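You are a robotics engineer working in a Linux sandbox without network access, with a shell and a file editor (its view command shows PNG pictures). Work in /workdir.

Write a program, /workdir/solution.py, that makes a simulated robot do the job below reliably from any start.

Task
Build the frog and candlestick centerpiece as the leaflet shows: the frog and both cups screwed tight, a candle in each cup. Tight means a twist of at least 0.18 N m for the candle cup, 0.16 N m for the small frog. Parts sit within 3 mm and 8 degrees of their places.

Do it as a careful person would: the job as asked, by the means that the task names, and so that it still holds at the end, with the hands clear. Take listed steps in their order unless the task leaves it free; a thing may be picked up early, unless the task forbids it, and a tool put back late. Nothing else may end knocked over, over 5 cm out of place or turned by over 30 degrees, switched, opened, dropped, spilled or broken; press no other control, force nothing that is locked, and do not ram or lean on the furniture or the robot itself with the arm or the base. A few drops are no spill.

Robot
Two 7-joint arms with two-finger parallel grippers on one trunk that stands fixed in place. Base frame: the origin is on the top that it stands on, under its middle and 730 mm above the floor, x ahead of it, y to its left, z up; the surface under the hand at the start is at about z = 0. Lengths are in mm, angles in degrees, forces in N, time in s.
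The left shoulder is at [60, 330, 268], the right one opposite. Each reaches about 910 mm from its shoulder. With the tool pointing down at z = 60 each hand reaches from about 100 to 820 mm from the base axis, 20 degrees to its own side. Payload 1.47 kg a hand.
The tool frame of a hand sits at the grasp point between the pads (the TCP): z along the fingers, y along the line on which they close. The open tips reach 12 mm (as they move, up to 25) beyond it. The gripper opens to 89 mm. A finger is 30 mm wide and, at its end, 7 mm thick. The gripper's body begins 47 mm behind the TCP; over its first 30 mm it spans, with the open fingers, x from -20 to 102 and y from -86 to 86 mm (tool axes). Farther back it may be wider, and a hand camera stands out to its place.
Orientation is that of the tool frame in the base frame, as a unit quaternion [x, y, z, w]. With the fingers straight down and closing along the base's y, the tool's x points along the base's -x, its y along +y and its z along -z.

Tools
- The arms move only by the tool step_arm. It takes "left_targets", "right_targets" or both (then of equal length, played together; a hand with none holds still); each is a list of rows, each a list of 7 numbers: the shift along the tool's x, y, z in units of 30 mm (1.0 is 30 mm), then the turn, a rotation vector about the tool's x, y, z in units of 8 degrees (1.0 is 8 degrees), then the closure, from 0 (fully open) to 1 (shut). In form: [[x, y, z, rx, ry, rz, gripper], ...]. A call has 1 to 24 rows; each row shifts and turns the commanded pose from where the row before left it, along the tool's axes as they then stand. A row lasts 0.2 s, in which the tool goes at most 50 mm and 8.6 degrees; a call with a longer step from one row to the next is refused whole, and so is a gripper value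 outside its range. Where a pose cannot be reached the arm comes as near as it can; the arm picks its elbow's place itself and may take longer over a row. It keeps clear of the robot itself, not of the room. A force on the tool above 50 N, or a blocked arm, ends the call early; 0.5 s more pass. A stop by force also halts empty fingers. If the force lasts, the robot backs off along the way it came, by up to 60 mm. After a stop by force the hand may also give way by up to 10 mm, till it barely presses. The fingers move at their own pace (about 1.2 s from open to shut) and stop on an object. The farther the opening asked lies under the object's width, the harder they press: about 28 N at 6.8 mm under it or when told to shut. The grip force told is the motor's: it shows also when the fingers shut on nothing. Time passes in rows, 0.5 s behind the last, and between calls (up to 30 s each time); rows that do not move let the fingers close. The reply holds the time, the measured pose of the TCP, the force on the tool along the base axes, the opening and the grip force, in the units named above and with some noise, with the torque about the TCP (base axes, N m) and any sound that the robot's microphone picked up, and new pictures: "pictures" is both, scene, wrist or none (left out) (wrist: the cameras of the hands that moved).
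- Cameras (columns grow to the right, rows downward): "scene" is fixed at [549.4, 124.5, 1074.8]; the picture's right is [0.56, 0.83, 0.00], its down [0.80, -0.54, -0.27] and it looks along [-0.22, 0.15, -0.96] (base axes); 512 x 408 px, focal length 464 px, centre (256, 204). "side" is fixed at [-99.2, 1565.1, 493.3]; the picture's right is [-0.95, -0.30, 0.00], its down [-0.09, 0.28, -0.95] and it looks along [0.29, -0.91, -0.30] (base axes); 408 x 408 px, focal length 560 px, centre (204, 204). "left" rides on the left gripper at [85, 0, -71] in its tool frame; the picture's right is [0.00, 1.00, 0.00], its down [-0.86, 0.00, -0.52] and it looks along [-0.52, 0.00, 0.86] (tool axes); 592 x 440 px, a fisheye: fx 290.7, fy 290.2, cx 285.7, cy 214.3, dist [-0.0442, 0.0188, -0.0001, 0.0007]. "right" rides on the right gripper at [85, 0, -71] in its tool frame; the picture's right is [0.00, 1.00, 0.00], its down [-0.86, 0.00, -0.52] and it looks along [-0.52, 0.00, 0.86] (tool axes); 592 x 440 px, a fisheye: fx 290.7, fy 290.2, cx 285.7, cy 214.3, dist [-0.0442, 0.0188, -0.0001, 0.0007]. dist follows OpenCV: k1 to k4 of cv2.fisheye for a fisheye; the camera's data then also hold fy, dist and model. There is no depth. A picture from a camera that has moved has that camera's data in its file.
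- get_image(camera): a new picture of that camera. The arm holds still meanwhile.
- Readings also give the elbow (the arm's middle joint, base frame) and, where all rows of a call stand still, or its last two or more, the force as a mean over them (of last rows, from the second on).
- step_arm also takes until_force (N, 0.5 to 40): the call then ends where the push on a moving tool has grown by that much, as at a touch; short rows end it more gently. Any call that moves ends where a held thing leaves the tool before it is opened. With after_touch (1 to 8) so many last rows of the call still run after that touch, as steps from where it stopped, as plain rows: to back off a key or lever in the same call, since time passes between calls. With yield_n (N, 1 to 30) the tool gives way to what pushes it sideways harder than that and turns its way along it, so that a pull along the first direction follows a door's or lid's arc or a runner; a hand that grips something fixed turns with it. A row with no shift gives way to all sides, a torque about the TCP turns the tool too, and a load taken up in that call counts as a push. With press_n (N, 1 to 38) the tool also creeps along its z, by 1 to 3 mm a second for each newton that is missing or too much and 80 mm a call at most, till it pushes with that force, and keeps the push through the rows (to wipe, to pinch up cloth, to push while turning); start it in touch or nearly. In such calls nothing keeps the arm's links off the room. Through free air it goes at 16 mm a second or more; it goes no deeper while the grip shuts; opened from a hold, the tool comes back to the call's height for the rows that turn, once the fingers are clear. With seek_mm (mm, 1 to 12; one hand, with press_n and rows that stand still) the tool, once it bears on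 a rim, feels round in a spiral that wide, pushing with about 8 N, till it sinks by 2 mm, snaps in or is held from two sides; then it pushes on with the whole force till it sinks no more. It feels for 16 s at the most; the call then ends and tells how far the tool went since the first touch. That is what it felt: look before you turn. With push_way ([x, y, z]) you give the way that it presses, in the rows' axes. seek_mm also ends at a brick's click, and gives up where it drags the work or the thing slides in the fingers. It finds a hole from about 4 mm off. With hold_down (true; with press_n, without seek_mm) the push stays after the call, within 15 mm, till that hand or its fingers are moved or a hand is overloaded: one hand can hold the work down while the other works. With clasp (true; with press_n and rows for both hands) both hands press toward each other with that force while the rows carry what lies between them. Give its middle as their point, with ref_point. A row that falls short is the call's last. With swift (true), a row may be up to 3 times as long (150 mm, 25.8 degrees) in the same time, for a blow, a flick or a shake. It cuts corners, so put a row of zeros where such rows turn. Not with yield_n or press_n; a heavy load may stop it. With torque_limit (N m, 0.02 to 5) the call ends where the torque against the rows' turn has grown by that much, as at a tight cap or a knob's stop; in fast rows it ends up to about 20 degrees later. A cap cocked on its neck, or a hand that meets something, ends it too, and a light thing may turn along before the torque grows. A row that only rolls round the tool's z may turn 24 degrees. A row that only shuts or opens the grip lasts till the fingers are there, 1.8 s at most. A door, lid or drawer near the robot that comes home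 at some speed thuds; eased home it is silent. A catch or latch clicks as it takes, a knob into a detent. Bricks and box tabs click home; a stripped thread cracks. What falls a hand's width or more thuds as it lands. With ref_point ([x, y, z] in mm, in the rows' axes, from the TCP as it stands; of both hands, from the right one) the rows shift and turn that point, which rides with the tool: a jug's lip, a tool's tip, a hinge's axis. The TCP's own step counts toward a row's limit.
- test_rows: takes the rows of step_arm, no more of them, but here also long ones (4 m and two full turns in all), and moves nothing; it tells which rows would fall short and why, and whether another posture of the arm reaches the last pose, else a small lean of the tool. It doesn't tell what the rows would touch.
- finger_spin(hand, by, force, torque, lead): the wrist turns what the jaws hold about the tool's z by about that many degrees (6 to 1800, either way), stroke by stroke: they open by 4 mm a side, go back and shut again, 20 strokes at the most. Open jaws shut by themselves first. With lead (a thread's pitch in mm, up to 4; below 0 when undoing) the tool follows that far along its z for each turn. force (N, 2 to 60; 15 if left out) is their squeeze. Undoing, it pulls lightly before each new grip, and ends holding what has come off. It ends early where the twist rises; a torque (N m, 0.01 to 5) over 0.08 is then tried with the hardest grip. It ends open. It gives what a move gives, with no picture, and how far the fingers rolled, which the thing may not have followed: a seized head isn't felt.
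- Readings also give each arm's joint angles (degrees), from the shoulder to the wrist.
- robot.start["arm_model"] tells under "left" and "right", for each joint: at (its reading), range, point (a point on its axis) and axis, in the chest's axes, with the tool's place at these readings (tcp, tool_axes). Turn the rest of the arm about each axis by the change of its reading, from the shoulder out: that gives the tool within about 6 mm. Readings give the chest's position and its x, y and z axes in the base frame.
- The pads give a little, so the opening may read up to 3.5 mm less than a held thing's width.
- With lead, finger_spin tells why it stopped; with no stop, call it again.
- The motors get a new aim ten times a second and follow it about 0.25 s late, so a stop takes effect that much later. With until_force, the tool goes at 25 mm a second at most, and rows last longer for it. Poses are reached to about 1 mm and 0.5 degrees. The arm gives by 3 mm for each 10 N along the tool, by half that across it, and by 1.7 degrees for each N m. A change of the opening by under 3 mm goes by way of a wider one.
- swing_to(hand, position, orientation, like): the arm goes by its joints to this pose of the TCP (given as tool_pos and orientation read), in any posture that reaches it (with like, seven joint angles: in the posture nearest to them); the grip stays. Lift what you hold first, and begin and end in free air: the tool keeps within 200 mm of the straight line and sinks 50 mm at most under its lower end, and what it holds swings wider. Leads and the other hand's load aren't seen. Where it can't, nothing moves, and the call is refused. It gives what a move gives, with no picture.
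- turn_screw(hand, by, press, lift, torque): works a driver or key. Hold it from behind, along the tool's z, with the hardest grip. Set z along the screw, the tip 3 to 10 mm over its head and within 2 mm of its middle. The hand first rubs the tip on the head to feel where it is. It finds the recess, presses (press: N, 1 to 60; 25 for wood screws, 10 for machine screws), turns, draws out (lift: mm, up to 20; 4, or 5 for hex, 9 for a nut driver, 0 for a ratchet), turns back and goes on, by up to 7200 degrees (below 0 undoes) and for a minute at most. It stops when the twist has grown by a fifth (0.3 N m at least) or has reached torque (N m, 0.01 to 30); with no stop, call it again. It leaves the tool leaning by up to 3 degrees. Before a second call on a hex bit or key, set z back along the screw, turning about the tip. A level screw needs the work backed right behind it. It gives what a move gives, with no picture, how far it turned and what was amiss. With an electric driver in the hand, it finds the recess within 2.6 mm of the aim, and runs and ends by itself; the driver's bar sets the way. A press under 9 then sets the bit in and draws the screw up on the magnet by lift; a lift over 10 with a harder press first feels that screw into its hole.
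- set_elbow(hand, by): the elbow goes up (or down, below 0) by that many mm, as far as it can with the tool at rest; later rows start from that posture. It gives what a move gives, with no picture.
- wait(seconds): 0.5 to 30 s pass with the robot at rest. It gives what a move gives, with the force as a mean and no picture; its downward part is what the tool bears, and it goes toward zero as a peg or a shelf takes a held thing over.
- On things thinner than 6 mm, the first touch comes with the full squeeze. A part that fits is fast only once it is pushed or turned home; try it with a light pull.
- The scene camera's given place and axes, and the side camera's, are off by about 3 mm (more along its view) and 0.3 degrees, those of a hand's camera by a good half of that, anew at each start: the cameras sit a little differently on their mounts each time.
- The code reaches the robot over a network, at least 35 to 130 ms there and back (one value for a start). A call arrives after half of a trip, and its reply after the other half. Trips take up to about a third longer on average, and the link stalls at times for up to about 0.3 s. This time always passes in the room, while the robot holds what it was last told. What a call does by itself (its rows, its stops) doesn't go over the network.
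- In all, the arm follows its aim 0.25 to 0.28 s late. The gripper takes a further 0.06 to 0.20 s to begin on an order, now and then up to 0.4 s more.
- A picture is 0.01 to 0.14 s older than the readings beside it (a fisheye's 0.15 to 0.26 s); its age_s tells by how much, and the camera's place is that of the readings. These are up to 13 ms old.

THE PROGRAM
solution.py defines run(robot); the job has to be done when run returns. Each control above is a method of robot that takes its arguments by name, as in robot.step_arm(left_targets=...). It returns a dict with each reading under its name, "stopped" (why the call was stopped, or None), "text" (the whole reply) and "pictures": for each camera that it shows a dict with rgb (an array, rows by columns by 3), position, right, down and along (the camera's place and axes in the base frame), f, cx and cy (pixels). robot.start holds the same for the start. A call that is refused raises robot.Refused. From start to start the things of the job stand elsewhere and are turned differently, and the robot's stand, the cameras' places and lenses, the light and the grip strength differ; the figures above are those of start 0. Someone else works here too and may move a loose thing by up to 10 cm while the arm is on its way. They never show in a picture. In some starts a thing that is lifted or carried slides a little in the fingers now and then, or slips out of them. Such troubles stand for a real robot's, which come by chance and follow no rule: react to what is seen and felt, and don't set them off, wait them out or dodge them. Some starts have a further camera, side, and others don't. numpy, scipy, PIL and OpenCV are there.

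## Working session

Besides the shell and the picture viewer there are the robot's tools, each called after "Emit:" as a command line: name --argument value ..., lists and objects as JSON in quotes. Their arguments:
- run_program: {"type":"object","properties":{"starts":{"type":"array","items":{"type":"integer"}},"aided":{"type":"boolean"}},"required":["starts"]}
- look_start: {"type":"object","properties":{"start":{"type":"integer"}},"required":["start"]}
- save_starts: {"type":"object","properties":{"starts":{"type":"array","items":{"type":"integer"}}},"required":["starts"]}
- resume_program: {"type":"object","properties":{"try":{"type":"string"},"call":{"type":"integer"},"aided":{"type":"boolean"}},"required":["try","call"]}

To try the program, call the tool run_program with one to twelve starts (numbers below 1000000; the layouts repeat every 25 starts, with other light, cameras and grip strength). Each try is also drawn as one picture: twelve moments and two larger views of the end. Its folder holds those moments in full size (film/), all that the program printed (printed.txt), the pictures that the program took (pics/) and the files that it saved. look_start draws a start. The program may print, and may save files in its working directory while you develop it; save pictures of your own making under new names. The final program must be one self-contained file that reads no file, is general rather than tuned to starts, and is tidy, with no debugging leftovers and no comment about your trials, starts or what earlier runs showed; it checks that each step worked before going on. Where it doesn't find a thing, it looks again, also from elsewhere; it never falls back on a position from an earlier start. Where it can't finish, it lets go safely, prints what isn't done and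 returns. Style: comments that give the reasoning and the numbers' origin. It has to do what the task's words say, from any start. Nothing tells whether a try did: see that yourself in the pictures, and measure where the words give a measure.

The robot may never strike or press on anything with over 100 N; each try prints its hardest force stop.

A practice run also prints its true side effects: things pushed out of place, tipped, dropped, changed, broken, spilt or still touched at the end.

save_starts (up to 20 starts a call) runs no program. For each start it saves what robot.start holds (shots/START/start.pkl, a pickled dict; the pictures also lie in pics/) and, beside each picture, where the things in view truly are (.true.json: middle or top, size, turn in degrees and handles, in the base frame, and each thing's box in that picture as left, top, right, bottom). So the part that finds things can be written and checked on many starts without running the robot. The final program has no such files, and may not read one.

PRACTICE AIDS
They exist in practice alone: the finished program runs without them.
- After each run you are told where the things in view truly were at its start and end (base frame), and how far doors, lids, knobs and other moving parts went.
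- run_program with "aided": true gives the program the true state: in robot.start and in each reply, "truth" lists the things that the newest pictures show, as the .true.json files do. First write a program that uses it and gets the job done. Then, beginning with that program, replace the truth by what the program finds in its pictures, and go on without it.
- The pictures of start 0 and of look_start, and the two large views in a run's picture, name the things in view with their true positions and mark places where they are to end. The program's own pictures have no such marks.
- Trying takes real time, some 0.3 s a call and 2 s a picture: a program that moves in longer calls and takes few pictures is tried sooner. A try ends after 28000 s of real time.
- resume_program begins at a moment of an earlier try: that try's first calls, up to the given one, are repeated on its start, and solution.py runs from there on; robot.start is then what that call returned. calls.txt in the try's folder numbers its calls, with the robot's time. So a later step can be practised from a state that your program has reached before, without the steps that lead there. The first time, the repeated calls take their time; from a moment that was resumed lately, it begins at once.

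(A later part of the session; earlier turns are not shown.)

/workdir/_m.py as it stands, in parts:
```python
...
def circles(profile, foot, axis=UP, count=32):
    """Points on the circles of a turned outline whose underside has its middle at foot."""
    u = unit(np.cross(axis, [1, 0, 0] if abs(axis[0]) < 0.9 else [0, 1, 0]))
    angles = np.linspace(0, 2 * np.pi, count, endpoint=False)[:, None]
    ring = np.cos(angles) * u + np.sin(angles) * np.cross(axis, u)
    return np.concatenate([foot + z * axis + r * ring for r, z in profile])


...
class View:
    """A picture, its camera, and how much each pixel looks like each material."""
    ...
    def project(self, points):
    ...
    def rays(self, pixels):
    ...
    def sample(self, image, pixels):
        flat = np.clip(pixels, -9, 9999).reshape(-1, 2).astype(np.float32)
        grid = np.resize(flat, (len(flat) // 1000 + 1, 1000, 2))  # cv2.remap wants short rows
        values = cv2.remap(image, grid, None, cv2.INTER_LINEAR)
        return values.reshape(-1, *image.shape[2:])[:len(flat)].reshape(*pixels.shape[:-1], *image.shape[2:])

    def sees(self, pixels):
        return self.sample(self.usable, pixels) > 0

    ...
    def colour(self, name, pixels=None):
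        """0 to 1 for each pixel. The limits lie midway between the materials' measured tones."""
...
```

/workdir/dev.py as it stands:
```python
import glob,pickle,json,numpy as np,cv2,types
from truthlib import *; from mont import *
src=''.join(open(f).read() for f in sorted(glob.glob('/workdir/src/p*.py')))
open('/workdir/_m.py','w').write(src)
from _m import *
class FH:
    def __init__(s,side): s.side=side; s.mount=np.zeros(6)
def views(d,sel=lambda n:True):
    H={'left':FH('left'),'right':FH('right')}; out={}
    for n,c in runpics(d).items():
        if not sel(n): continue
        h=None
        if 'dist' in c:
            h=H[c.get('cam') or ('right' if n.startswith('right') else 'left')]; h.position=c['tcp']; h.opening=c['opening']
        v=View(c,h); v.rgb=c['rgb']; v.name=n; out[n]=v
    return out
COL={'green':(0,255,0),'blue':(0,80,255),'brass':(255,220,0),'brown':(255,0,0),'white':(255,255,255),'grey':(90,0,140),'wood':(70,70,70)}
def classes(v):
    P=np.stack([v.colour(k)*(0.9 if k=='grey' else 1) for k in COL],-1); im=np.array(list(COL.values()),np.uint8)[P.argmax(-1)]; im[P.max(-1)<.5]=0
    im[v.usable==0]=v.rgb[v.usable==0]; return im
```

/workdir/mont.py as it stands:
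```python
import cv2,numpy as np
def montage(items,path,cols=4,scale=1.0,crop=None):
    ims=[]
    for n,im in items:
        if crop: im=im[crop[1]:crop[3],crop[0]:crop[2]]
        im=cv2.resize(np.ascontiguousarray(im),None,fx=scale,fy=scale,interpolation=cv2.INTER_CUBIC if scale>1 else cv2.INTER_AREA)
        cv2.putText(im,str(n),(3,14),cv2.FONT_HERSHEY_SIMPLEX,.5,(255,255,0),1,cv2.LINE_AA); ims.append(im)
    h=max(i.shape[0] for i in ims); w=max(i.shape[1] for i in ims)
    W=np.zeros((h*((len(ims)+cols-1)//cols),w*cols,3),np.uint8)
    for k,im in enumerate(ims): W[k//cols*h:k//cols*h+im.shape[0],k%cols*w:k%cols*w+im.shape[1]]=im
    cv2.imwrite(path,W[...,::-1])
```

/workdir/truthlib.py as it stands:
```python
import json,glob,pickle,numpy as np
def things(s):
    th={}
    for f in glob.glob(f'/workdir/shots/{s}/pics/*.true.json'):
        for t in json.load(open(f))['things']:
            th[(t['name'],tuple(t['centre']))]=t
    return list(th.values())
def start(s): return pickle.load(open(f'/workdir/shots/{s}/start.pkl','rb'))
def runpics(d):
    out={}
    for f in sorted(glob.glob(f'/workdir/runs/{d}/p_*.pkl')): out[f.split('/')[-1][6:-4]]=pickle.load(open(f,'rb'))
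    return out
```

Emit:
run_program --starts '[15,16,18,19,20,21,23]'

```text
start 15: the program ran to its end; ended at 69 s after 52 calls; force stops 0; side effects: none; picture: runs/018_start15/film.png
truly, at the start (base frame, mm): three-rod base middle [334.0, 263.0, 90.0], turned -89.0 degrees; round foot middle [153.0, 447.0, 9.0], turned 103.0 degrees; ball bead middle [424.0, 159.0, 15.0], turned 92.0 degrees; vase spindle middle [453.0, 264.0, 26.0], turned 160.0 degrees; spacer ring middle [281.0, -64.0, 5.0], turned 32.0 degrees; spool spindle middle [399.0, 460.0, 15.0], turned 29.0 degrees; drip pan middle [477.0, -247.0, 6.0], turned -177.0 degrees; finial foot middle [417.0, 10.0, 9.0], turned 9.0 degrees; tapered stem middle [464.0, 351.0, 11.0], turned -116.0 degrees; finial collar middle [181.0, 258.0, 5.0], turned -42.0 degrees; finial ball middle [185.0, -21.0, 25.0], turned 113.0 degrees; round foot middle [167.0, -176.0, 9.0], turned 136.0 degrees; vase spindle middle [38.0, -116.0, 26.0], turned 100.0 degrees; ball bead middle [220.0, 95.0, 15.0], turned -86.0 degrees; drip pan middle [379.0, -134.0, 6.0], turned -116.0 degrees; short candle middle [285.0, -148.0, 44.0], turned 54.0 degrees
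truly, at the end (base frame, mm): three-rod base middle [334.0, 263.0, 90.0], turned -89.0 degrees; round foot middle [153.0, 447.0, 9.0], turned 103.0 degrees; ball bead middle [424.0, 159.0, 15.0], turned 92.0 degrees; vase spindle middle [453.0, 264.0, 26.0], turned 160.0 degrees; spacer ring middle [281.0, -64.0, 5.0], turned 32.0 degrees; spool spindle middle [399.0, 460.0, 15.0], turned 29.0 degrees; drip pan middle [477.0, -247.0, 6.0], turned -177.0 degrees; finial foot middle [417.0, 10.0, 9.0], turned 9.0 degrees; tapered stem middle [464.0, 351.0, 11.0], turned -116.0 degrees; finial collar middle [181.0, 258.0, 5.0], turned -42.0 degrees; finial ball middle [185.0, -21.0, 25.0], turned 113.0 degrees; round foot middle [167.0, -176.0, 9.0], turned 136.0 degrees; vase spindle middle [38.0, -116.0, 26.0], turned 100.0 degrees; ball bead middle [220.0, 95.0, 15.0], turned -86.0 degrees; drip pan middle [379.0, -134.0, 6.0], turned -116.0 degrees; short candle middle [285.0, -148.0, 44.0], turned 54.0 degrees

start 16: the program ran to its end; ended at 71 s after 51 calls; force stops 0; side effects: none; picture: runs/018_start16/film.png
truly, at the start (base frame, mm): three-rod base middle [358.0, 119.0, 90.0], turned -86.0 degrees; round foot middle [121.0, 517.0, 9.0], turned 14.0 degrees; ball bead middle [518.0, -260.0, 15.0], turned -176.0 degrees; vase spindle middle [432.0, 421.0, 26.0], turned 125.0 degrees; spacer ring middle [207.0, 144.0, 5.0], turned 119.0 degrees; spool spindle middle [252.0, 348.0, 15.0], turned -89.0 degrees; drip pan middle [360.0, -131.0, 6.0], turned 98.0 degrees; finial foot middle [246.0, 68.0, 9.0], turned 110.0 degrees; tapered stem middle [260.0, 267.0, 11.0], turned -5.0 degrees; finial collar middle [226.0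, 468.0, 5.0], turned 169.0 degrees; finial ball middle [149.0, -166.0, 25.0], turned -97.0 degrees; round foot middle [114.0, -27.0, 9.0], turned -170.0 degrees; vase spindle middle [523.0, -109.0, 26.0], turned -48.0 degrees; ball bead middle [398.0, 565.0, 15.0], turned 62.0 degrees; drip pan middle [109.0, 104.0, 6.0], turned -122.0 degrees; short candle middle [388.0, -66.0, 44.0], turned -34.0 degrees
truly, at the end (base frame, mm): three-rod base middle [358.0, 119.0, 90.0], turned -86.0 degrees; round foot middle [121.0, 517.0, 9.0], turned 14.0 degrees; ball bead middle [518.0, -260.0, 15.0], turned -176.0 degrees; vase spindle middle [432.0, 421.0, 26.0], turned 125.0 degrees; spacer ring middle [207.0, 144.0, 5.0], turned 119.0 degrees; spool spindle middle [252.0, 348.0, 15.0], turned -89.0 degrees; drip pan middle [360.0, -131.0, 6.0], turned 98.0 degrees; finial foot middle [246.0, 68.0, 9.0], turned 110.0 degrees; tapered stem middle [260.0, 267.0, 11.0], turned -5.0 degrees; finial collar middle [226.0, 468.0, 5.0], turned 169.0 degrees; finial ball middle [149.0, -166.0, 25.0], turned -97.0 degrees; round foot middle [114.0, -27.0, 9.0], turned -170.0 degrees; vase spindle middle [523.0, -109.0, 26.0], turned -48.0 degrees; ball bead middle [398.0, 565.0, 15.0], turned 62.0 degrees; drip pan middle [109.0, 104.0, 6.0], turned -122.0 degrees; short candle middle [388.0, -66.0, 44.0], turned -34.0 degrees

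start 18: the program ran to its end; ended at 65 s after 52 calls; force stops 0; side effects: none; picture: runs/018_start18/film.png
truly, at the start (base frame, mm): three-rod base middle [384.0, -380.0, 90.0], turned -71.0 degrees; round foot middle [154.0, -265.0, 9.0], turned 156.0 degrees; ball bead middle [251.0, -574.0, 15.0], turned -64.0 degrees; vase spindle middle [312.0, 37.0, 26.0], turned 43.0 degrees; spacer ring middle [214.0, -119.0, 5.0], turned 113.0 degrees; spool spindle middle [185.0, -35.0, 15.0], turned -7.0 degrees; drip pan middle [94.0, -592.0, 6.0], turned 33.0 degrees; finial foot middle [98.0, -434.0, 9.0], turned -99.0 degrees; tapered stem middle [455.0, -133.0, 11.0], turned 64.0 degrees; finial collar middle [115.0, -66.0, 5.0], turned 124.0 degrees; finial ball middle [500.0, -674.0, 25.0], turned -22.0 degrees; round foot middle [352.0, -639.0, 9.0], turned 53.0 degrees; vase spindle middle [389.0, -730.0, 26.0], turned -121.0 degrees; ball bead middle [249.0, -514.0, 15.0], turned 178.0 degrees; drip pan middle [5.0, -645.0, 6.0], turned 17.0 degrees; short candle middle [186.0, -657.0, 44.0], turned 142.0 degrees
truly, at the end (base frame, mm): three-rod base middle [384.0, -380.0, 90.0], turned -71.0 degrees; round foot middle [154.0, -265.0, 9.0], turned 156.0 degrees; ball bead middle [251.0, -574.0, 15.0], turned -64.0 degrees; vase spindle middle [312.0, 37.0, 26.0], turned 43.0 degrees; spacer ring middle [214.0, -119.0, 5.0], turned 113.0 degrees; spool spindle middle [185.0, -35.0, 15.0], turned -7.0 degrees; drip pan middle [94.0, -592.0, 6.0], turned 33.0 degrees; finial foot middle [98.0, -434.0, 9.0], turned -99.0 degrees; tapered stem middle [455.0, -133.0, 11.0], turned 64.0 degrees; finial collar middle [115.0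, -66.0, 5.0], turned 124.0 degrees; finial ball middle [500.0, -674.0, 25.0], turned -22.0 degrees; round foot middle [352.0, -639.0, 9.0], turned 53.0 degrees; vase spindle middle [389.0, -730.0, 26.0], turned -121.0 degrees; ball bead middle [249.0, -514.0, 15.0], turned 178.0 degrees; drip pan middle [5.0, -645.0, 6.0], turned 17.0 degrees; short candle middle [186.0, -657.0, 44.0], turned 142.0 degrees

start 19: the program ran to its end; ended at 67 s after 52 calls; force stops 0; side effects: none; picture: runs/018_start19/film.png
truly, at the start (base frame, mm): three-rod base middle [330.0, -103.0, 90.0], turned -90.0 degrees; round foot middle [102.0, 104.0, 9.0], turned -21.0 degrees; ball bead middle [568.0, -581.0, 15.0], turned -44.0 degrees; vase spindle middle [384.0, 147.0, 26.0], turned 146.0 degrees; spacer ring middle [210.0, 73.0, 5.0], turned 0.0 degrees; spool spindle middle [316.0, 262.0, 15.0], turned -149.0 degrees; drip pan middle [570.0, -453.0, 6.0], turned -4.0 degrees; finial foot middle [175.0, -370.0, 9.0], turned 17.0 degrees; tapered stem middle [163.0, 6.0, 11.0], turned -66.0 degrees; finial collar middle [171.0, -167.0, 5.0], turned -43.0 degrees; finial ball middle [361.0, -423.0, 25.0], turned 16.0 degrees; round foot middle [311.0, -509.0, 9.0], turned -145.0 degrees; vase spindle middle [433.0, -235.0, 26.0], turned 146.0 degrees; ball bead middle [475.0, 179.0, 15.0], turned -177.0 degrees; drip pan middle [379.0, -315.0, 6.0], turned -162.0 degrees; short candle middle [63.0, -464.0, 44.0], turned -36.0 degrees
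truly, at the end (base frame, mm): three-rod base middle [330.0, -103.0, 90.0], turned -90.0 degrees; round foot middle [102.0, 104.0, 9.0], turned -21.0 degrees; ball bead middle [568.0, -581.0, 15.0], turned -44.0 degrees; vase spindle middle [384.0, 147.0, 26.0], turned 146.0 degrees; spacer ring middle [210.0, 73.0, 5.0], turned 0.0 degrees; spool spindle middle [316.0, 262.0, 15.0], turned -149.0 degrees; drip pan middle [570.0, -453.0, 6.0], turned -4.0 degrees; finial foot middle [175.0, -370.0, 9.0], turned 17.0 degrees; tapered stem middle [163.0, 6.0, 11.0], turned -66.0 degrees; finial collar middle [171.0, -167.0, 5.0], turned -43.0 degrees; finial ball middle [361.0, -423.0, 25.0], turned 16.0 degrees; round foot middle [311.0, -509.0, 9.0], turned -145.0 degrees; vase spindle middle [433.0, -235.0, 26.0], turned 146.0 degrees; ball bead middle [475.0, 179.0, 15.0], turned -177.0 degrees; drip pan middle [379.0, -315.0, 6.0], turned -162.0 degrees; short candle middle [63.0, -464.0, 44.0], turned -36.0 degrees

start 20: the program ran to its end; ended at 66 s after 52 calls; force stops 0; side effects: none; picture: runs/018_start20/film.png
truly, at the start (base frame, mm): three-rod base middle [350.0, -125.0, 90.0], turned -87.0 degrees; round foot middle [246.0, -103.0, 9.0], turned -106.0 degrees; ball bead middle [110.0, -583.0, 15.0], turned 16.0 degrees; vase spindle middle [412.0, 92.0, 26.0], turned 152.0 degrees; spacer ring middle [255.0, -207.0, 5.0], turned 156.0 degrees; spool spindle middle [248.0, 161.0, 15.0], turned 32.0 degrees; drip pan middle [238.0, -294.0, 6.0], turned -177.0 degrees; finial foot middle [533.0, -421.0, 9.0], turned -58.0 degrees; tapered stem middle [446.0, 7.0, 11.0], turned -113.0 degrees; finial collar middle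 [446.0, -130.0, 5.0], turned -164.0 degrees; finial ball middle [161.0, -449.0, 25.0], turned 36.0 degrees; round foot middle [276.0, -365.0, 9.0], turned -167.0 degrees; vase spindle middle [117.0, -119.0, 26.0], turned 109.0 degrees; ball bead middle [274.0, 92.0, 15.0], turned -9.0 degrees; drip pan middle [270.0, -473.0, 6.0], turned -99.0 degrees; short candle middle [511.0, -512.0, 44.0], turned 35.0 degrees
truly, at the end (base frame, mm): three-rod base middle [350.0, -125.0, 90.0], turned -87.0 degrees; round foot middle [246.0, -103.0, 9.0], turned -106.0 degrees; ball bead middle [110.0, -583.0, 15.0], turned 16.0 degrees; vase spindle middle [412.0, 92.0, 26.0], turned 152.0 degrees; spacer ring middle [255.0, -207.0, 5.0], turned 156.0 degrees; spool spindle middle [248.0, 161.0, 15.0], turned 32.0 degrees; drip pan middle [238.0, -294.0, 6.0], turned -177.0 degrees; finial foot middle [533.0, -421.0, 9.0], turned -58.0 degrees; tapered stem middle [446.0, 7.0, 11.0], turned -113.0 degrees; finial collar middle [446.0, -130.0, 5.0], turned -164.0 degrees; finial ball middle [161.0, -449.0, 25.0], turned 36.0 degrees; round foot middle [276.0, -365.0, 9.0], turned -167.0 degrees; vase spindle middle [117.0, -119.0, 26.0], turned 109.0 degrees; ball bead middle [274.0, 92.0, 15.0], turned -9.0 degrees; drip pan middle [270.0, -473.0, 6.0], turned -99.0 degrees; short candle middle [511.0, -512.0, 44.0], turned 35.0 degrees

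start 21: the program ran to its end; ended at 71 s after 51 calls; force stops 0; side effects: none; picture: runs/018_start21/film.png
truly, at the start (base frame, mm): three-rod base middle [350.0, 65.0, 90.0], turned -90.0 degrees; round foot middle [318.0, 434.0, 9.0], turned 167.0 degrees; ball bead middle [153.0, -256.0, 15.0], turned 16.0 degrees; vase spindle middle [491.0, 382.0, 26.0], turned -114.0 degrees; spacer ring middle [207.0, -95.0, 5.0], turned -146.0 degrees; spool spindle middle [250.0, 245.0, 15.0], turned -110.0 degrees; drip pan middle [108.0, 160.0, 6.0], turned -174.0 degrees; finial foot middle [95.0, -160.0, 9.0], turned 177.0 degrees; tapered stem middle [236.0, 178.0, 11.0], turned 39.0 degrees; finial collar middle [163.0, 324.0, 5.0], turned 105.0 degrees; finial ball middle [382.0, -278.0, 25.0], turned 174.0 degrees; round foot middle [471.0, -211.0, 9.0], turned 110.0 degrees; vase spindle middle [259.0, -25.0, 26.0], turned -117.0 degrees; ball bead middle [447.0, 94.0, 15.0], turned 133.0 degrees; drip pan middle [192.0, 103.0, 6.0], turned 28.0 degrees; short candle middle [305.0, -205.0, 44.0], turned -28.0 degrees
truly, at the end (base frame, mm): three-rod base middle [350.0, 65.0, 90.0], turned -90.0 degrees; round foot middle [318.0, 434.0, 9.0], turned 167.0 degrees; ball bead middle [153.0, -256.0, 15.0], turned 16.0 degrees; vase spindle middle [491.0, 382.0, 26.0], turned -114.0 degrees; spacer ring middle [207.0, -95.0, 5.0], turned -146.0 degrees; spool spindle middle [250.0, 245.0, 15.0], turned -110.0 degrees; drip pan middle [108.0, 160.0, 6.0], turned -174.0 degrees; finial foot middle [95.0, -160.0, 9.0], turned 177.0 degrees; tapered stem middle [236.0, 178.0, 11.0], turned 39.0 degrees; finial collar middle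 [163.0, 324.0, 5.0], turned 105.0 degrees; finial ball middle [382.0, -278.0, 25.0], turned 174.0 degrees; round foot middle [471.0, -211.0, 9.0], turned 110.0 degrees; vase spindle middle [259.0, -25.0, 26.0], turned -117.0 degrees; ball bead middle [447.0, 94.0, 15.0], turned 133.0 degrees; drip pan middle [192.0, 103.0, 6.0], turned 28.0 degrees; short candle middle [305.0, -205.0, 44.0], turned -28.0 degrees

start 23: the program ran to its end; ended at 68 s after 52 calls; force stops 0; side effects: none; picture: runs/018_start23/film.png
truly, at the start (base frame, mm): three-rod base middle [322.0, -141.0, 90.0], turned 88.0 degrees; round foot middle [204.0, -226.0, 9.0], turned -80.0 degrees; ball bead middle [246.0, -354.0, 15.0], turned 52.0 degrees; vase spindle middle [466.0, 168.0, 26.0], turned -3.0 degrees; spacer ring middle [92.0, -34.0, 5.0], turned 170.0 degrees; spool spindle middle [111.0, 211.0, 15.0], turned 10.0 degrees; drip pan middle [353.0, -466.0, 6.0], turned 81.0 degrees; finial foot middle [74.0, -215.0, 9.0], turned -105.0 degrees; tapered stem middle [74.0, 61.0, 11.0], turned 39.0 degrees; finial collar middle [152.0, -9.0, 5.0], turned 155.0 degrees; finial ball middle [574.0, -512.0, 25.0], turned 82.0 degrees; round foot middle [149.0, -472.0, 9.0], turned -9.0 degrees; vase spindle middle [419.0, -317.0, 26.0], turned 4.0 degrees; ball bead middle [219.0, -22.0, 15.0], turned 35.0 degrees; drip pan middle [464.0, -230.0, 6.0], turned -22.0 degrees; short candle middle [482.0, -353.0, 44.0], turned -151.0 degrees
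truly, at the end (base frame, mm): three-rod base middle [322.0, -141.0, 90.0], turned 88.0 degrees; round foot middle [204.0, -226.0, 9.0], turned -80.0 degrees; ball bead middle [246.0, -354.0, 15.0], turned 52.0 degrees; vase spindle middle [466.0, 168.0, 26.0], turned -3.0 degrees; spacer ring middle [92.0, -34.0, 5.0], turned 170.0 degrees; spool spindle middle [111.0, 211.0, 15.0], turned 10.0 degrees; drip pan middle [353.0, -466.0, 6.0], turned 81.0 degrees; finial foot middle [74.0, -215.0, 9.0], turned -105.0 degrees; tapered stem middle [74.0, 61.0, 11.0], turned 39.0 degrees; finial collar middle [152.0, -9.0, 5.0], turned 155.0 degrees; finial ball middle [574.0, -512.0, 25.0], turned 82.0 degrees; round foot middle [149.0, -472.0, 9.0], turned -9.0 degrees; vase spindle middle [419.0, -317.0, 26.0], turned 4.0 degrees; ball bead middle [219.0, -22.0, 15.0], turned 35.0 degrees; drip pan middle [464.0, -230.0, 6.0], turned -22.0 degrees; short candle middle [482.0, -353.0, 44.0], turned -151.0 degrees
```

```bash
cd /workdir && mkdir -p surv && for d in runs/006_start* runs/017_start* runs/018_start*; do ln -sfn ../$d surv/${d##*start}; done; ls surv | wc -l
```

```text
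25
```

```bash
cd /workdir && cat >> truthlib.py <<'E'
def survdir(s):
    import os
    return os.path.basename(os.path.realpath(f'/workdir/surv/{s}'))
E
cat > t_mos.py <<'E'
from dev import *
import sys
out=[]
G=np.stack(np.meshgrid(np.arange(850,-150,-4.),np.arange(1000,-1100,-4.),indexing='ij'),-1); G=np.concatenate([G,0*G[...,:1]],-1)
for s in map(int,sys.argv[1:]):
    V=views(survdir(s)); best=np.zeros(G.shape[:2]); n=np.zeros(G.shape[:2]); w=np.zeros(G.shape[:2])
    for v in V.values():
        px=v.project(G); d=v.position-G; far=np.linalg.norm(d,axis=-1)
        ok=v.sees(px)&(far<2.4*v.lens['f'])&(d[...,2]>.42*far)
        c=v.sample(cv2.blur(v.colour('wood').astype(np.float32),(3,3)),px)*ok
        best=np.maximum(best,c); n+=ok; w+=c
    im=np.stack([best,w/np.maximum(n,1),np.minimum(n,5)/5],-1)
    im=(im*255).astype(np.uint8)
    for t in things(s): cv2.circle(im,(int((1000-t['centre'][1])/4),int((850-t['centre'][0])/4)),2,(255,0,0),-1)
    out.append((s,im))
montage(out,'view/a.png',cols=3)
E
time python3 t_mos.py 0 1 3 5 8 12 14 16 18 19 20 23
```

```text
real	0m18.314s
user	0m18.405s
sys	0m1.111s
```

View /workdir/view/a.png

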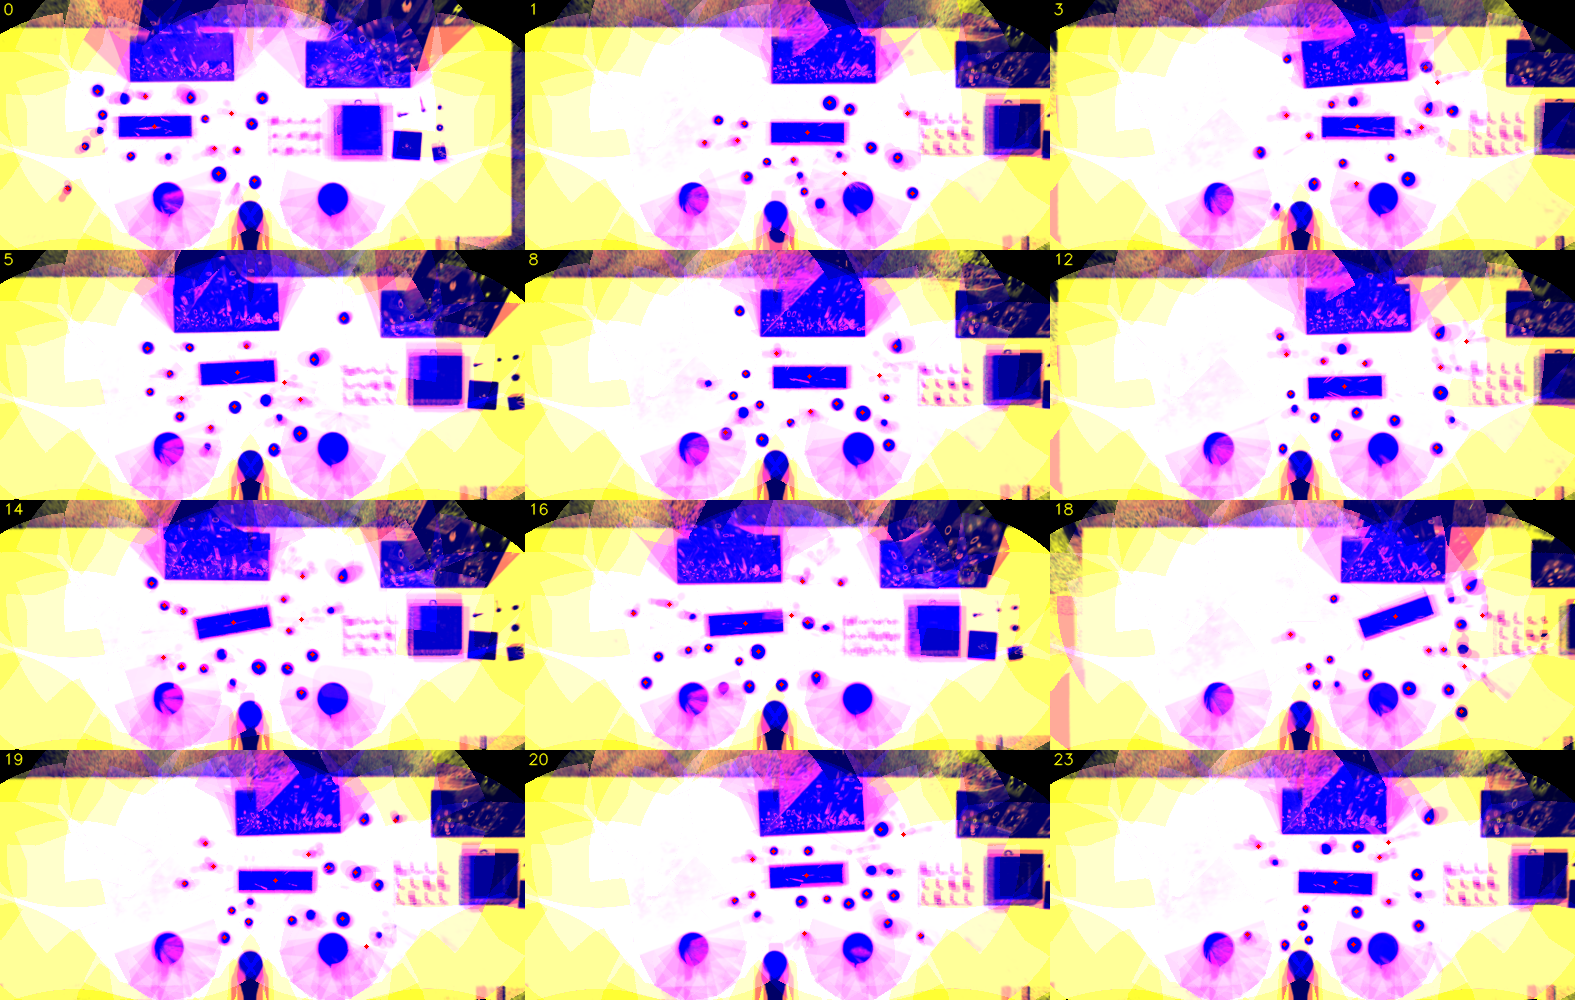

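```bash
cd /workdir && cut -c1-200 surv/14/log.txt | sed -e 's/ real.*op/ /' | head -32; cat > t_pole.py <<'E'
from dev import *
out=[]
for s,names in ((5,['left_b0','right_b0','left_m','right_a4','left_a4','right_m']),):
    V=views(survdir(s))
    for n in names:
        v=V[n]; im=cv2.resize(np.clip(v.rgb*1.5,0,255).astype(np.uint8),None,fx=3,fy=3,interpolation=cv2.INTER_CUBIC)
        for z in range(0,401,50):
            p=v.project(np.array([0,0,z*1.]))*3+1; cv2.circle(im,tuple(p.astype(int)),3,(255,0,0),-1)
        for p in v.project(circles([(50,0)],np.zeros(3)))*3+1: cv2.circle(im,tuple(p.astype(int)),1,(0,255,0),-1)
        c=(v.project(np.array([0,0,130.]))*3).astype(int); x=np.clip(c[0]-280,0,im.shape[1]-560); y=np.clip(c[1]-280,0,im.shape[0]-560)
        out.append((n,im[y:y+560,x:x+560]))
montage(out,'view/a.png',cols=3)
E
python3 t_pole.py; python3 -c "
import cv2,glob,numpy as np
from mont import *
fs=sorted(glob.glob('shots/*/pics/000_side.png'))[:6]
montage([(f,cv2.imread(f)[...,::-1]) for f in fs],'view/b.png',cols=3,scale=1.3)"
```

```text
l go [357.8 159.6 340. ] err [-0.2 -0.1 -0.4] [0. 0. 0.]  89.1 0.0 q [ -24  124 -138] 
r go [ 437.1 -152.4  340. ] err [-0.4 -0.2  0.1] [ 0.  -0.1  0. ]  88.9 0.1 q [ -48  111 -142] 
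r travel [  60. -710.  340.] err [ 0.1 -0.2  0.3] [-0.1  0.3 -0. ]  88.9 0.2 q [-54 115 -57] 
l travel [ 60. 710. 340.] err [-1.  -1.   0.3] [ 0.   0.3 -0.2]  89.1 0.0 q [-52 116 -60] 
l travel [ 60. 710. 290.] err [-1.  -0.7 -0.6] [-0.1  0.2 -0.1]  89.1 0.1 q [-55 124 -60] 
l travel [278.  641.3 290. ] err [ 0.1 -0.3  0.2] [-0.3 -0.   0.1]  89.1 0.0 q [-50 124 -67] 
l travel [417.1 460.  290. ] err [-0.7 -0.7  0.1] [ 0.2  0.1 -0.1]  89.1 0.0 q [-39 126 -75] 
l travel [427.1 231.6 290. ] err [-0.1 -0.1  0.2] [ 0.2 -0.  -0.2]  89.1 0.0 q [-26 126 -81] 
l travel [304.3  38.9 290. ] err [ 0.5  0.4 -0.2] [ 0.1 -0.2 -0.3]  89.1 0.1 q [ -9 126 -87] 
l travel [304.3  38.9 290. ] err [ 0.9  0.3 -0.5] [-0.  -0.1 -0.1]  89.1 0.2 q [  1 126   0] 
l travel [304.3  38.9 290. ] err [ 0.8 -0.   0.8] [-0.  -0.3 -0.2]  89.1 0.1 q [ 13 126  86] 
l travel [427.1 231.6 290. ] err [-0.3  1.2  0.3] [ 0.2 -0.  -0.2]  89.1 0.2 q [ -3 126  91] 
l travel [417.1 460.  290. ] err [-1.8  0.9  0.5] [ 0.   0.  -0.2]  89.1 0.0 q [-20 126  96] 
l travel [278.  641.3 290. ] err [-1.8 -0.5 -0.1] [0.  0.  0.2]  89.1 0.1 q [-35 126 102] 
l travel [ 60. 710. 290.] err [-2.5 -2.  -0.1] [ 0.2 -0.2 -0. ]  89.1 0.1 q [-46 125 110] 
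l travel [ 60. 710. 340.] err [-1.2 -1.3  0.9] [-0.2  0.  -0.2]  89.1 0.1 q [-53 115  32] 
r travel [  60. -710.  290.] err [-0.   0.3 -0.4] [ 0.   0.1 -0.1]  88.9 0.2 q [-57 123 -55] 
r travel [ 278.  -641.3  290. ] err [-0.2  1.2  0.2] [ 0.1  0.  -0. ]  88.9 0.0 q [-54 124 -62] 
r travel [ 417.1 -460.   290. ] err [-0.6  1.5  0.7] [-0.3 -0.1  0.1]  88.9 0.0 q [-46 125 -69] 
r travel [ 427.1 -231.6  290. ] err [0.  0.4 0.3] [-0.   0.2  0. ]  88.9 0.0 q [-35 126 -77] 
r travel [304.3 -38.9 290. ] err [0.1 0.4 0.2] [-0.1 -0.3 -0. ]  88.9 0.0 q [-20 126 -83] 
r travel [304.3 -38.9 290. ] err [ 0.1 -0.4  0.2] [-0.   0.1  0.2]  88.9 0.0 q [ -8 126   3] 
r travel [304.3 -38.9 290. ] err [0. 0. 0.] [0.  0.1 0.2]  88.9 0.1 q [  3 126  89] 
r travel [ 427.1 -231.6  290. ] err [ 0.1 -0.7  0.7] [-0.2 -0.3  0. ]  88.9 0.1 q [-14 126  94] 
r travel [ 417.1 -460.   290. ] err [-1.2 -0.5  0.3] [0.  0.2 0.2]  88.9 0.0 q [-28 126 100] 
r travel [ 278.  -641.3  290. ] err [-2.3  0.4  1.4] [-0.1  0.1  0.1]  88.9 0.0 q [-42 125 107] 
r travel [  60. -710.  290.] err [-1.7  0.1 -0.4] [0.1 0.  0.2]  88.9 0.1 q [-52 125 115] 
r travel [  60. -710.  340.] err [-1.5  0.5  0.6] [0.  0.2 0.2]  88.9 0.1 q [-54 115  38] 
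```

View /workdir/view/a.png

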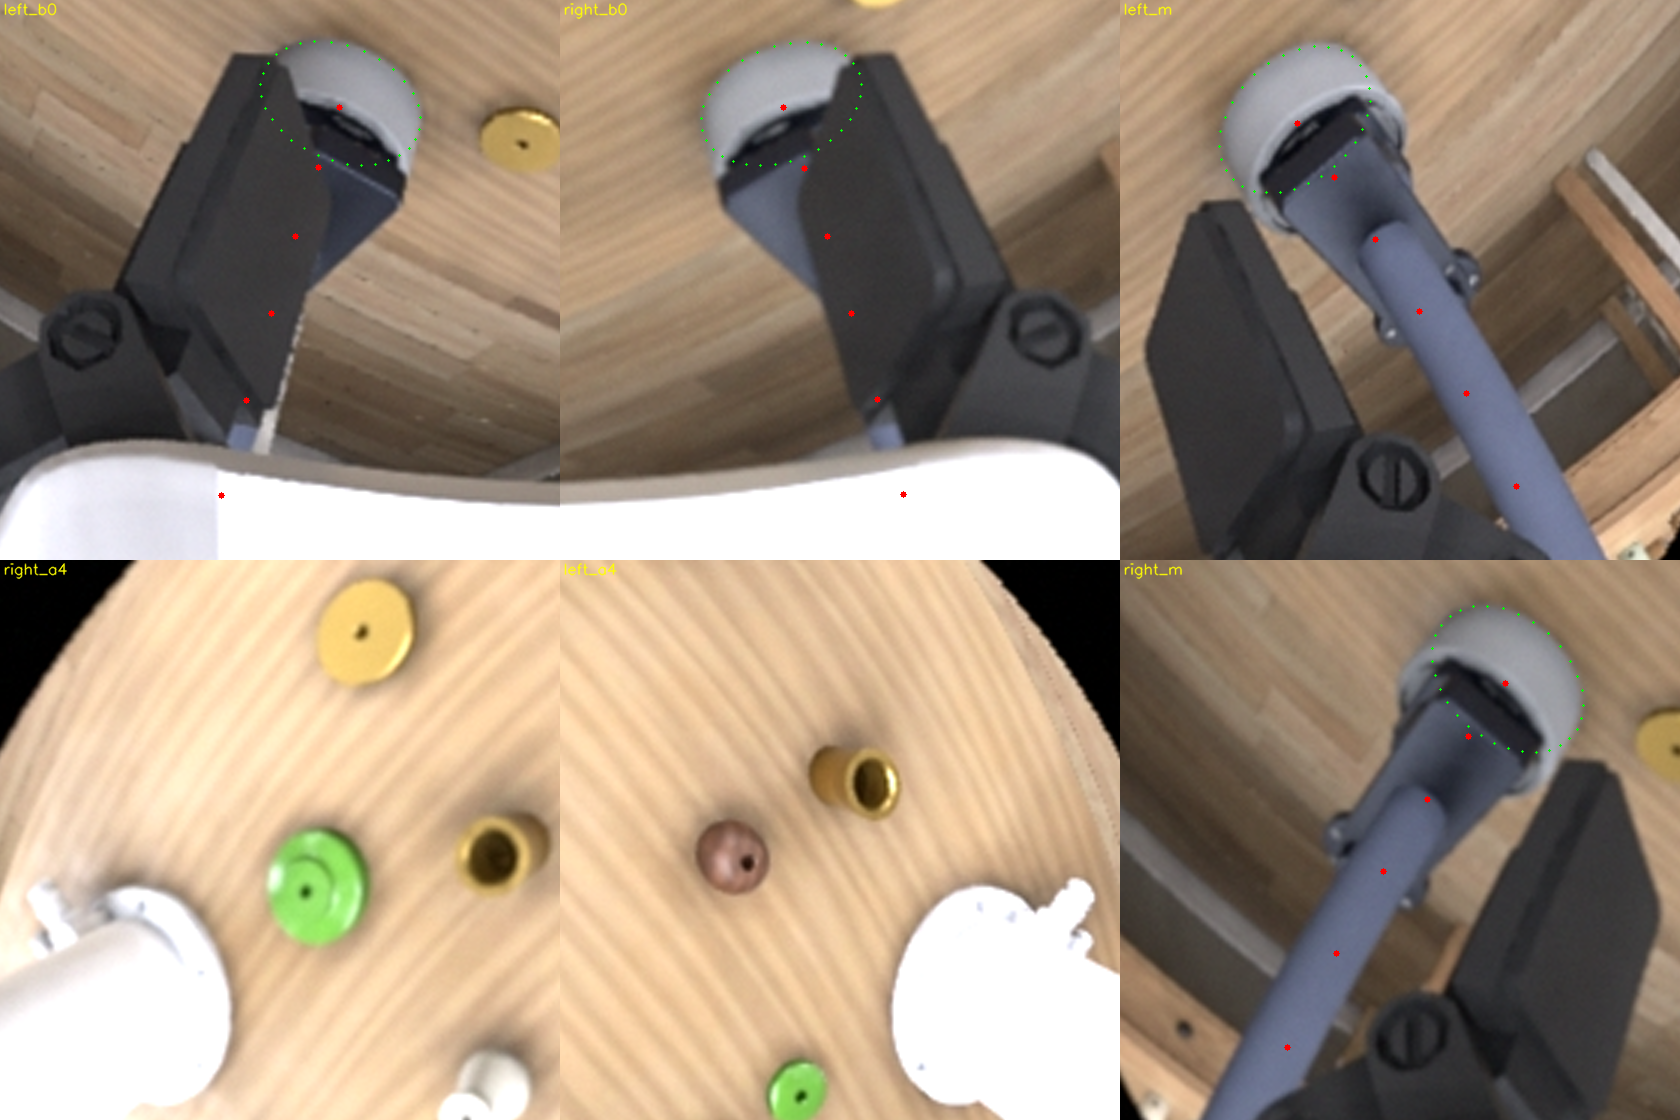

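View /workdir/view/b.png

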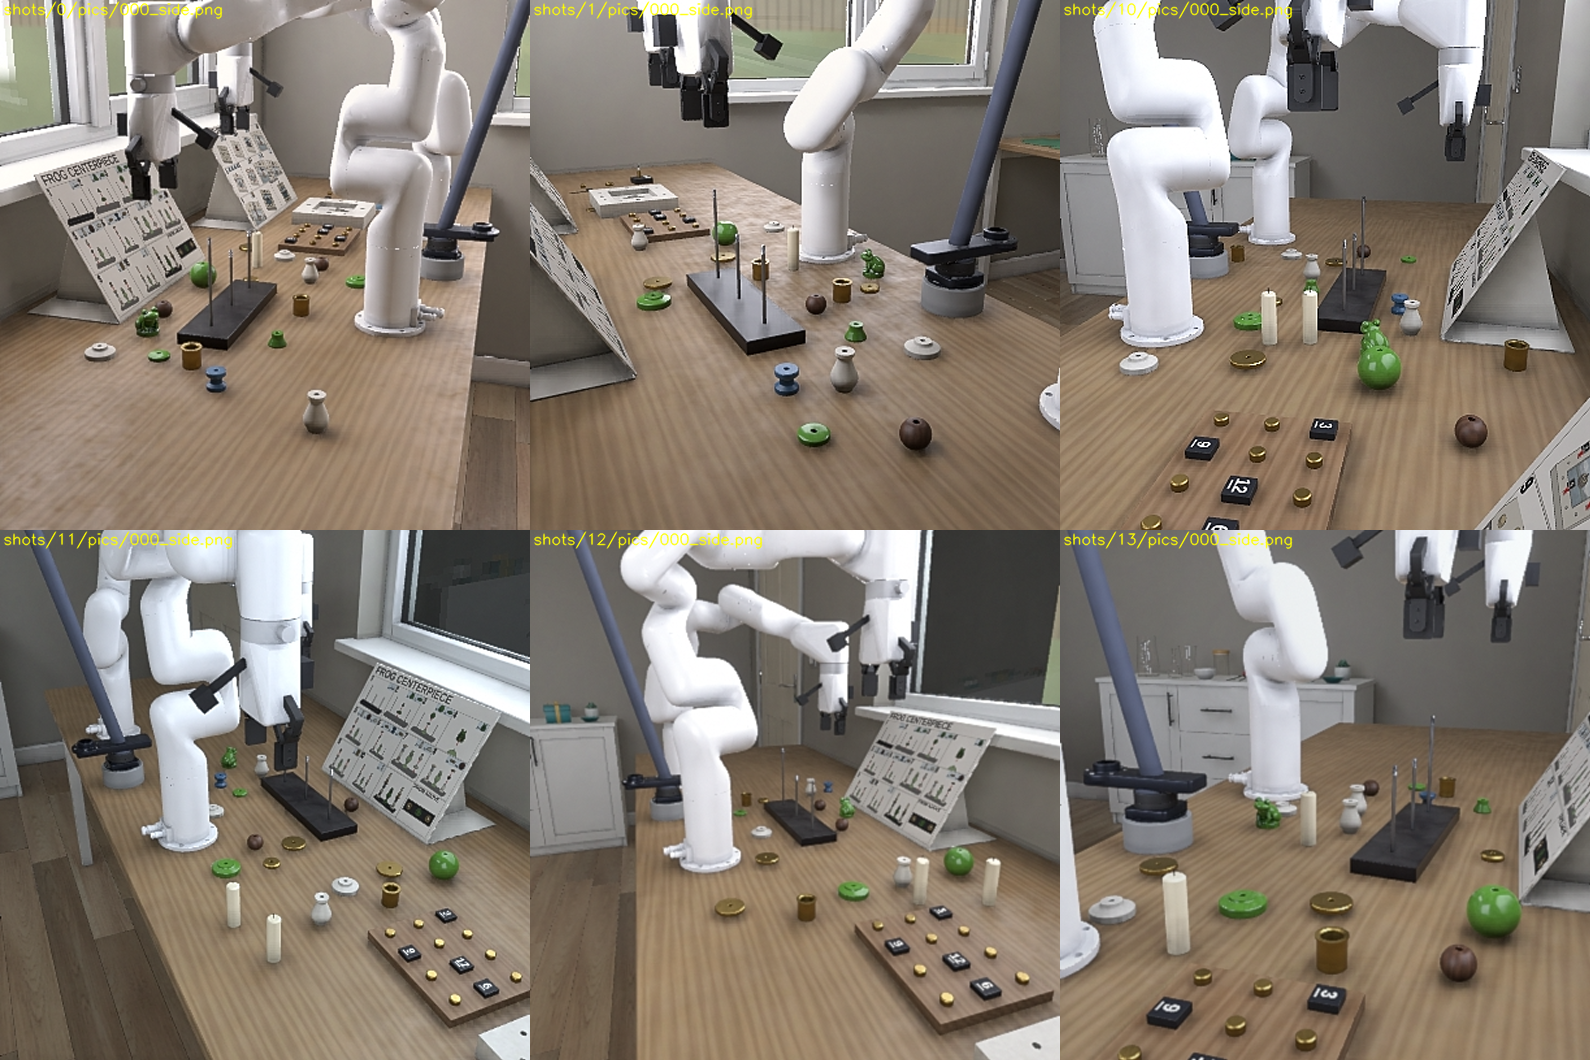

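```bash
cd /workdir && cat > t_tri.py <<'E'
from dev import *
def tri(obs):
    A=np.zeros((3,3)); b=np.zeros(3)
    for v,p in obs:
        d=v.rays(np.array(p,float)); M=np.eye(3)-np.outer(d,d); A+=M; b+=M@v.position
    return np.linalg.solve(A,b).round()
V=views(survdir(5))
def full(n,p,col,row):
    v=V[n]; c=(v.project(np.array([0,0,130.]))*3).astype(int); x=np.clip(c[0]-280,0,1776-560); y=np.clip(c[1]-280,0,1320-560)
    return v,((p[0]-560*col+x-1)/3,(p[1]-560*row+y-1)/3)
print(tri([full('left_m',(1280,200),2,0),full('right_m',(1432,700),2,1)]),tri([full('left_m',(1368,120),2,0),full('right_m',(1522,780),2,1)]))
print(tri([full('left_m',(1262,185),2,0),full('right_m',(1450,662),2,1)]),tri([full('left_m',(1355,100),2,0),full('right_m',(1542,742),2,1)]))
print(tri([full('left_m',(1392,252),2,0),full('right_m',(1412,815),2,1)]))
def side(s,p,col,row): return View(start(s)['pictures']['side']),((p[0]-530*col)/1.3,(p[1]-530*row)/1.3)
print('bracket front top',tri([side(13,(1205,773),2,1),side(1,(915,250),1,0),side(11,(150,738),0,1)]))
for s,p,c,r in ((13,(1095,535),2,1),(1,(1052,10),1,0),(11,(45,540),0,1),(12,(585,540),1,1)):
    v,q=side(s,p,c,r); d=v.rays(np.array(q)); print('pole',(v.position-d*v.position[1]/d[1]).round())
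for s,p,c,r in ((11,(335,642),0,1),(11,(528,705),0,1),(12,(1058,728),1,1),(10,(1522,152),2,0)):
    v,q=side(s,p,c,r); d=v.rays(np.array(q)); print('sill',[(v.position+d*(x-v.position[0])/d[0]).round() for x in (690,710)],v.position)
E
python3 t_tri.py
```

```text
[31. 27. 70.] [ 41. -32.  79.]
[25. 32. 42.] [ 14. -34.  30.]
[-51.  -1.  78.]
bracket front top [ 77.   2. 106.]
pole [-67.  -0. 435.]
pole [-140.    0.  447.]
pole [-111.    0.  567.]
pole [-134.    0.  664.]
sill [array([690., 179., 244.]), array([710., 214., 235.])] [ -271.7 -1470.9   685.9]
sill [array([ 690., -581.,  282.]), array([ 710., -563.,  274.])] [ -271.7 -1470.9   685.9]
sill [array([ 690., -573.,  281.]), array([ 710., -556.,  278.])] [  -50.9 -1207.2   393.5]
sill [array([690., 378., 240.]), array([710., 505., 231.])] [  455.6 -1105.4   342.1]
```

```bash
cd /workdir && tail -40 runs/007_start2/solution.py | cut -c1-260; head -c 2500 runs/007_start2/log.txt; head -c 1500 runs/007_start2/printed.txt; python3 -c "
from truthlib import *
s=start(3); print([k for k in s]); print(s['arm_model']['left'])"
```

```text
    def settle(s,p,R=None,tol=.3,n=5):
        p=np.array(p,float); R=s.cR if R is None else R
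        for i in range(n):
            if np.abs(s.p-p).max()<tol: break
            s.cp=p+.6*(s.p-p); s.follow([(p,R)],hold=0,tag='settle')
        s.cp=p
    def fingers(s,w,hold=1):
        s.grip=float(np.clip(1-w/89,0,1)); s.read(s.r.step_arm(**{s.side+'_targets':[[0,0,0,0,0,0,s.grip]]*hold},pictures='none')); s.say('fingers %s %s'%(w,s.p))
    def say(s,txt):
        r=s.rep
        ex=[l[:200] for l in r['text'].split('\n') if not l.startswith(('left_','right_','chest','time_s')) and 'joints allow' not in l]
        log(s.side[0],txt,'t',r['time_s'],'F',r[s.side+'_ft_force'],'T',r[s.side+'_torque'],'op',r[s.side+'_opening'],r[s.side+'_finger_force'],'q',s.q.round().astype(int)[[2,3,6]],ex or '')
    def pic(s,name,cam=None):
        cam=cam or s.side
        c=s.r.get_image(camera=cam)['pictures'][cam]; c['tcp']=s.p.copy(); c['R']=s.R.copy(); c['opening']=s.rep[s.side+'_opening']; PICS[name]=c
        pickle.dump(c,open('p_%03d_%s.pkl'%(len(PICS),name),'wb'))
        return c
def run(robot):
    L=Arm(robot,'left'); Rr=Arm(robot,'right')
    L.go([*L.p[:2],340]); Rr.go([*Rr.p[:2],340])
    def at(A,az,rho,z): return np.array([*(A.S+rho*np.array([np.cos(np.radians(az)),np.sin(np.radians(az))])),z])
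    L.travel(at(L,90,480,340),270)
    Rr.travel(at(Rr,-90,480,340),90)
    def code(t):
        return '.' if 'every row' in t else 'J' if 'at its end' in t else 'B' if "robot's body" in t else 'S' if 'itself' in t else 'O' if 'other arm' in t else (log(t) or '?')
    for A,az,reset in ((Rr,-90,0),(Rr,20,0),(Rr,20,1),(L,45,1)):
        A.travel(at(A,az,350,260),az+180)
        if reset:
            A.read(robot.set_elbow(hand=A.side,by=100)); A.say('elbow %s'%A.q); A.sync()
        log(A.side,az,A.q)
        for beta in (0,35,-35):
            for rho in (100,125,150,175,200):
                row=''
                for al in (0,10,15,20,25,30,35,40):
                    R=Rz(az+180+beta)@Ry(-al)@DOWN
                    r=robot.test_rows(**{A.side+'_targets':A.rowsof([(at(A,az,350,260),R),(at(A,az,rho+60,150),R),(at(A,az,rho,70),R),(at(A,az,rho,22),R)])})
                    row+=code(r['text'])
                log('  beta',beta,'rho',rho,row)
        A.travel(at(A,90*A.sign,480,340),90*A.sign+180)
    log(Rz(180)@Ry(-30)@DOWN)
l go [460.7 -44.5 340. ] err [-1.4  0.1  0.8] [0. 0. 0.] real 1.1 t 1.4 F [-0.2, -0.8, 0.2] T [0.04, -0.01, 0.04] op 88.8 0.0 q [   7   80 -136] 
r go [ 409.2 -428.1  340. ] err [-0.2  0.1 -0.1] [ 0.  -0.1  0. ] real 0.8 t 2.3 F [-0.2, 0.2, -0.3] T [0.04, -0.04, -0.01] op 88.6 0.0 q [ 36 120 148] 
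l travel [ 60. 810. 340.] err [ 1.   0.5 -0.2] [-0.2 -0.1  0.2] real 6.2 t 11.1 F [-0.5, -0.3, 0.1] T [0.04, 0.0, -0.01] op 88.8 0.1 q [-58  98  -1] 
r travel [  60. -810.  340.] err [0.4 0.6 0.5] [ 0.   0.  -0.2] real 3.3 t 14.7 F [-0.5, 0.0, 0.3] T [-0.01, 0.0, 0.0] op 88.6 0.1 q [-12  98   0] 
r travel [  60. -680.  260.] err [0.3 0.2 0. ] [-0.1  0.2 -0. ] real 1.6 t 16.2 F [0.2, -0.2, 0.3] T [-0.01, 0.01, -0.02] op 88.6 0.0 q [ -7 136   3] 
right -90 [-81.4 -24.9  -7.2 135.5  -3.4  69.    3.2]
  beta 0 rho 100 JJJ.....
  beta 0 rho 125 JJ......
  beta 0 rho 150 J.......
  beta 0 rho 175 B.......
  beta 0 rho 200 ........
  beta 35 rho 100 JBJBBBBB
  beta 35 rho 125 JJ......
  beta 35 rho 150 J.......
  beta 35 rho 175 B.......
  beta 35 rho 200 ........
  beta -35 rho 100 JJJBBBBB
  beta -35 rho 125 JJ......
  beta -35 rho 150 J.......
  beta -35 rho 175 B.......
  beta -35 rho 200 ........
r travel [  60. -810.  340.] err [ 1.5 -1.2 -0.9] [-0.2  0.  -0. ] real 1.3 t 24.5 F [0.2, -0.5, -0.1] T [0.04, 0.0, 0.02] op 88.6 0.2 q [-10  98   0] 
r travel [ 388.9 -210.3  260. ] err [-0.9  0.6 -0.3] [ 0.  -0.2 -0.1] real 4.9 t 29.4 F [-0.5, -0.2, -0.4] T [0.02, 0.0, -0.04] op 88.6 0.1 q [ 37 135 -18] 
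right 20 [-24.5 -31.8  37.2 134.6  19.4  72.8 -17.9]
  beta 0 rho 100 JJB.....
  beta 0 rho 125 JJ......
  beta 0 rho 150 J.......
  beta 0 rho 175 B.......
  beta 0 rho 200 ........
  beta 35 rho 100 JBBBBBBB
  beta 35 rho 125 JJ......
  beta 35 rho 150 J.......
  beta 35 rho 175 B.......
  beta 35 rho 200 ........
  beta -35 rho 100 JBBBBBBB
  beta -35 rho 125 JJ......
  beta -35 rho 150 J.......
  beta -35 rho 175 B.......
  beta -35 rho 200 ........
r travel [  60. -810.  340.] err [-1.3 -0.3  0. ] [ 0.2  0.1 -0.2] real 4.1 t 41.1 F [0.2, 0.8, -0.5] T [-0.01, -0.01, -0.01] op 88.6 0.1 q [-14  98   0] 
r travel [ 388.9 -210.3  260. ] err [-0.3 -0.2  0. ] [ 0.  -0.2  0.1] real 4.5 t 46.0 F [-0.8, -0.1, 0.3] T [0.01, -0.02, 0.02] op 88.6 0.0 q [ 37 134 -18] 
r elbow [ -1.8 -25.9  18.6 135.3   8.6  69.7  -8.2] t 47.2 F [0.0, -0.4, -0.1] T [0.02, -0.01, 0.05] op 88.6 0.1 q [ 19 135  -8] ['right hand out of reach, approached as far as the arm can: row 1']
right 20 [ -1.8 ['stopped', 'text', 'time_s', 'left_tool_pos', 'left_orientation', 'left_ft_force', 'left_torque', 'left_opening', 'left_finger_force', 'left_joint angles', 'left_elbow', 'right_tool_pos', 'right_orientation', 'right_ft_force', 'right_torque', 'right_opening', 'right_finger_force', 'right_joint angles', 'right_elbow', 'chest position', 'chest axes', 'pictures', 'arm_model']
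{'at': [43.19, 2.37, 4.74, 101.8, -0.2, 75.83, -132.01], 'range': [[-175.0, 175.0], [-116.0, 118.0], [-175.0, 175.0], [-3.0, 181.0], [-175.0, 175.0], [-95.0, 178.0], [-175.0, 175.0]], 'point': [[60.0, 330.0, 0.0], [60.0, 330.0, 0.0], [68.8, 321.7, 292.8], [104.0, 282.7, 290.6], [339.2, 22.2, 281.9], [339.2, 22.2, 281.9], [390.1, -34.3, 184.9]], 'axis': [[0.0, 0.0, -1.0], [0.6845, 0.729, 0.0], [-0.0302, 0.0284, -0.9991], [0.7423, 0.6701, -0.0034], [-0.6491, 0.7203, 0.2448], [0.7429, 0.6694, 0.0], [0.0, 0.0, 1.0]], 'slides': [False, False, False, False, False, False, False], 'tcp': [390.1, -34.3, 35.1], 'tool_axes': [[-1.0, -0.0003, 0.0], [-0.0003, 1.0, 0.0], [0.0, 0.0, -1.0]]}
```

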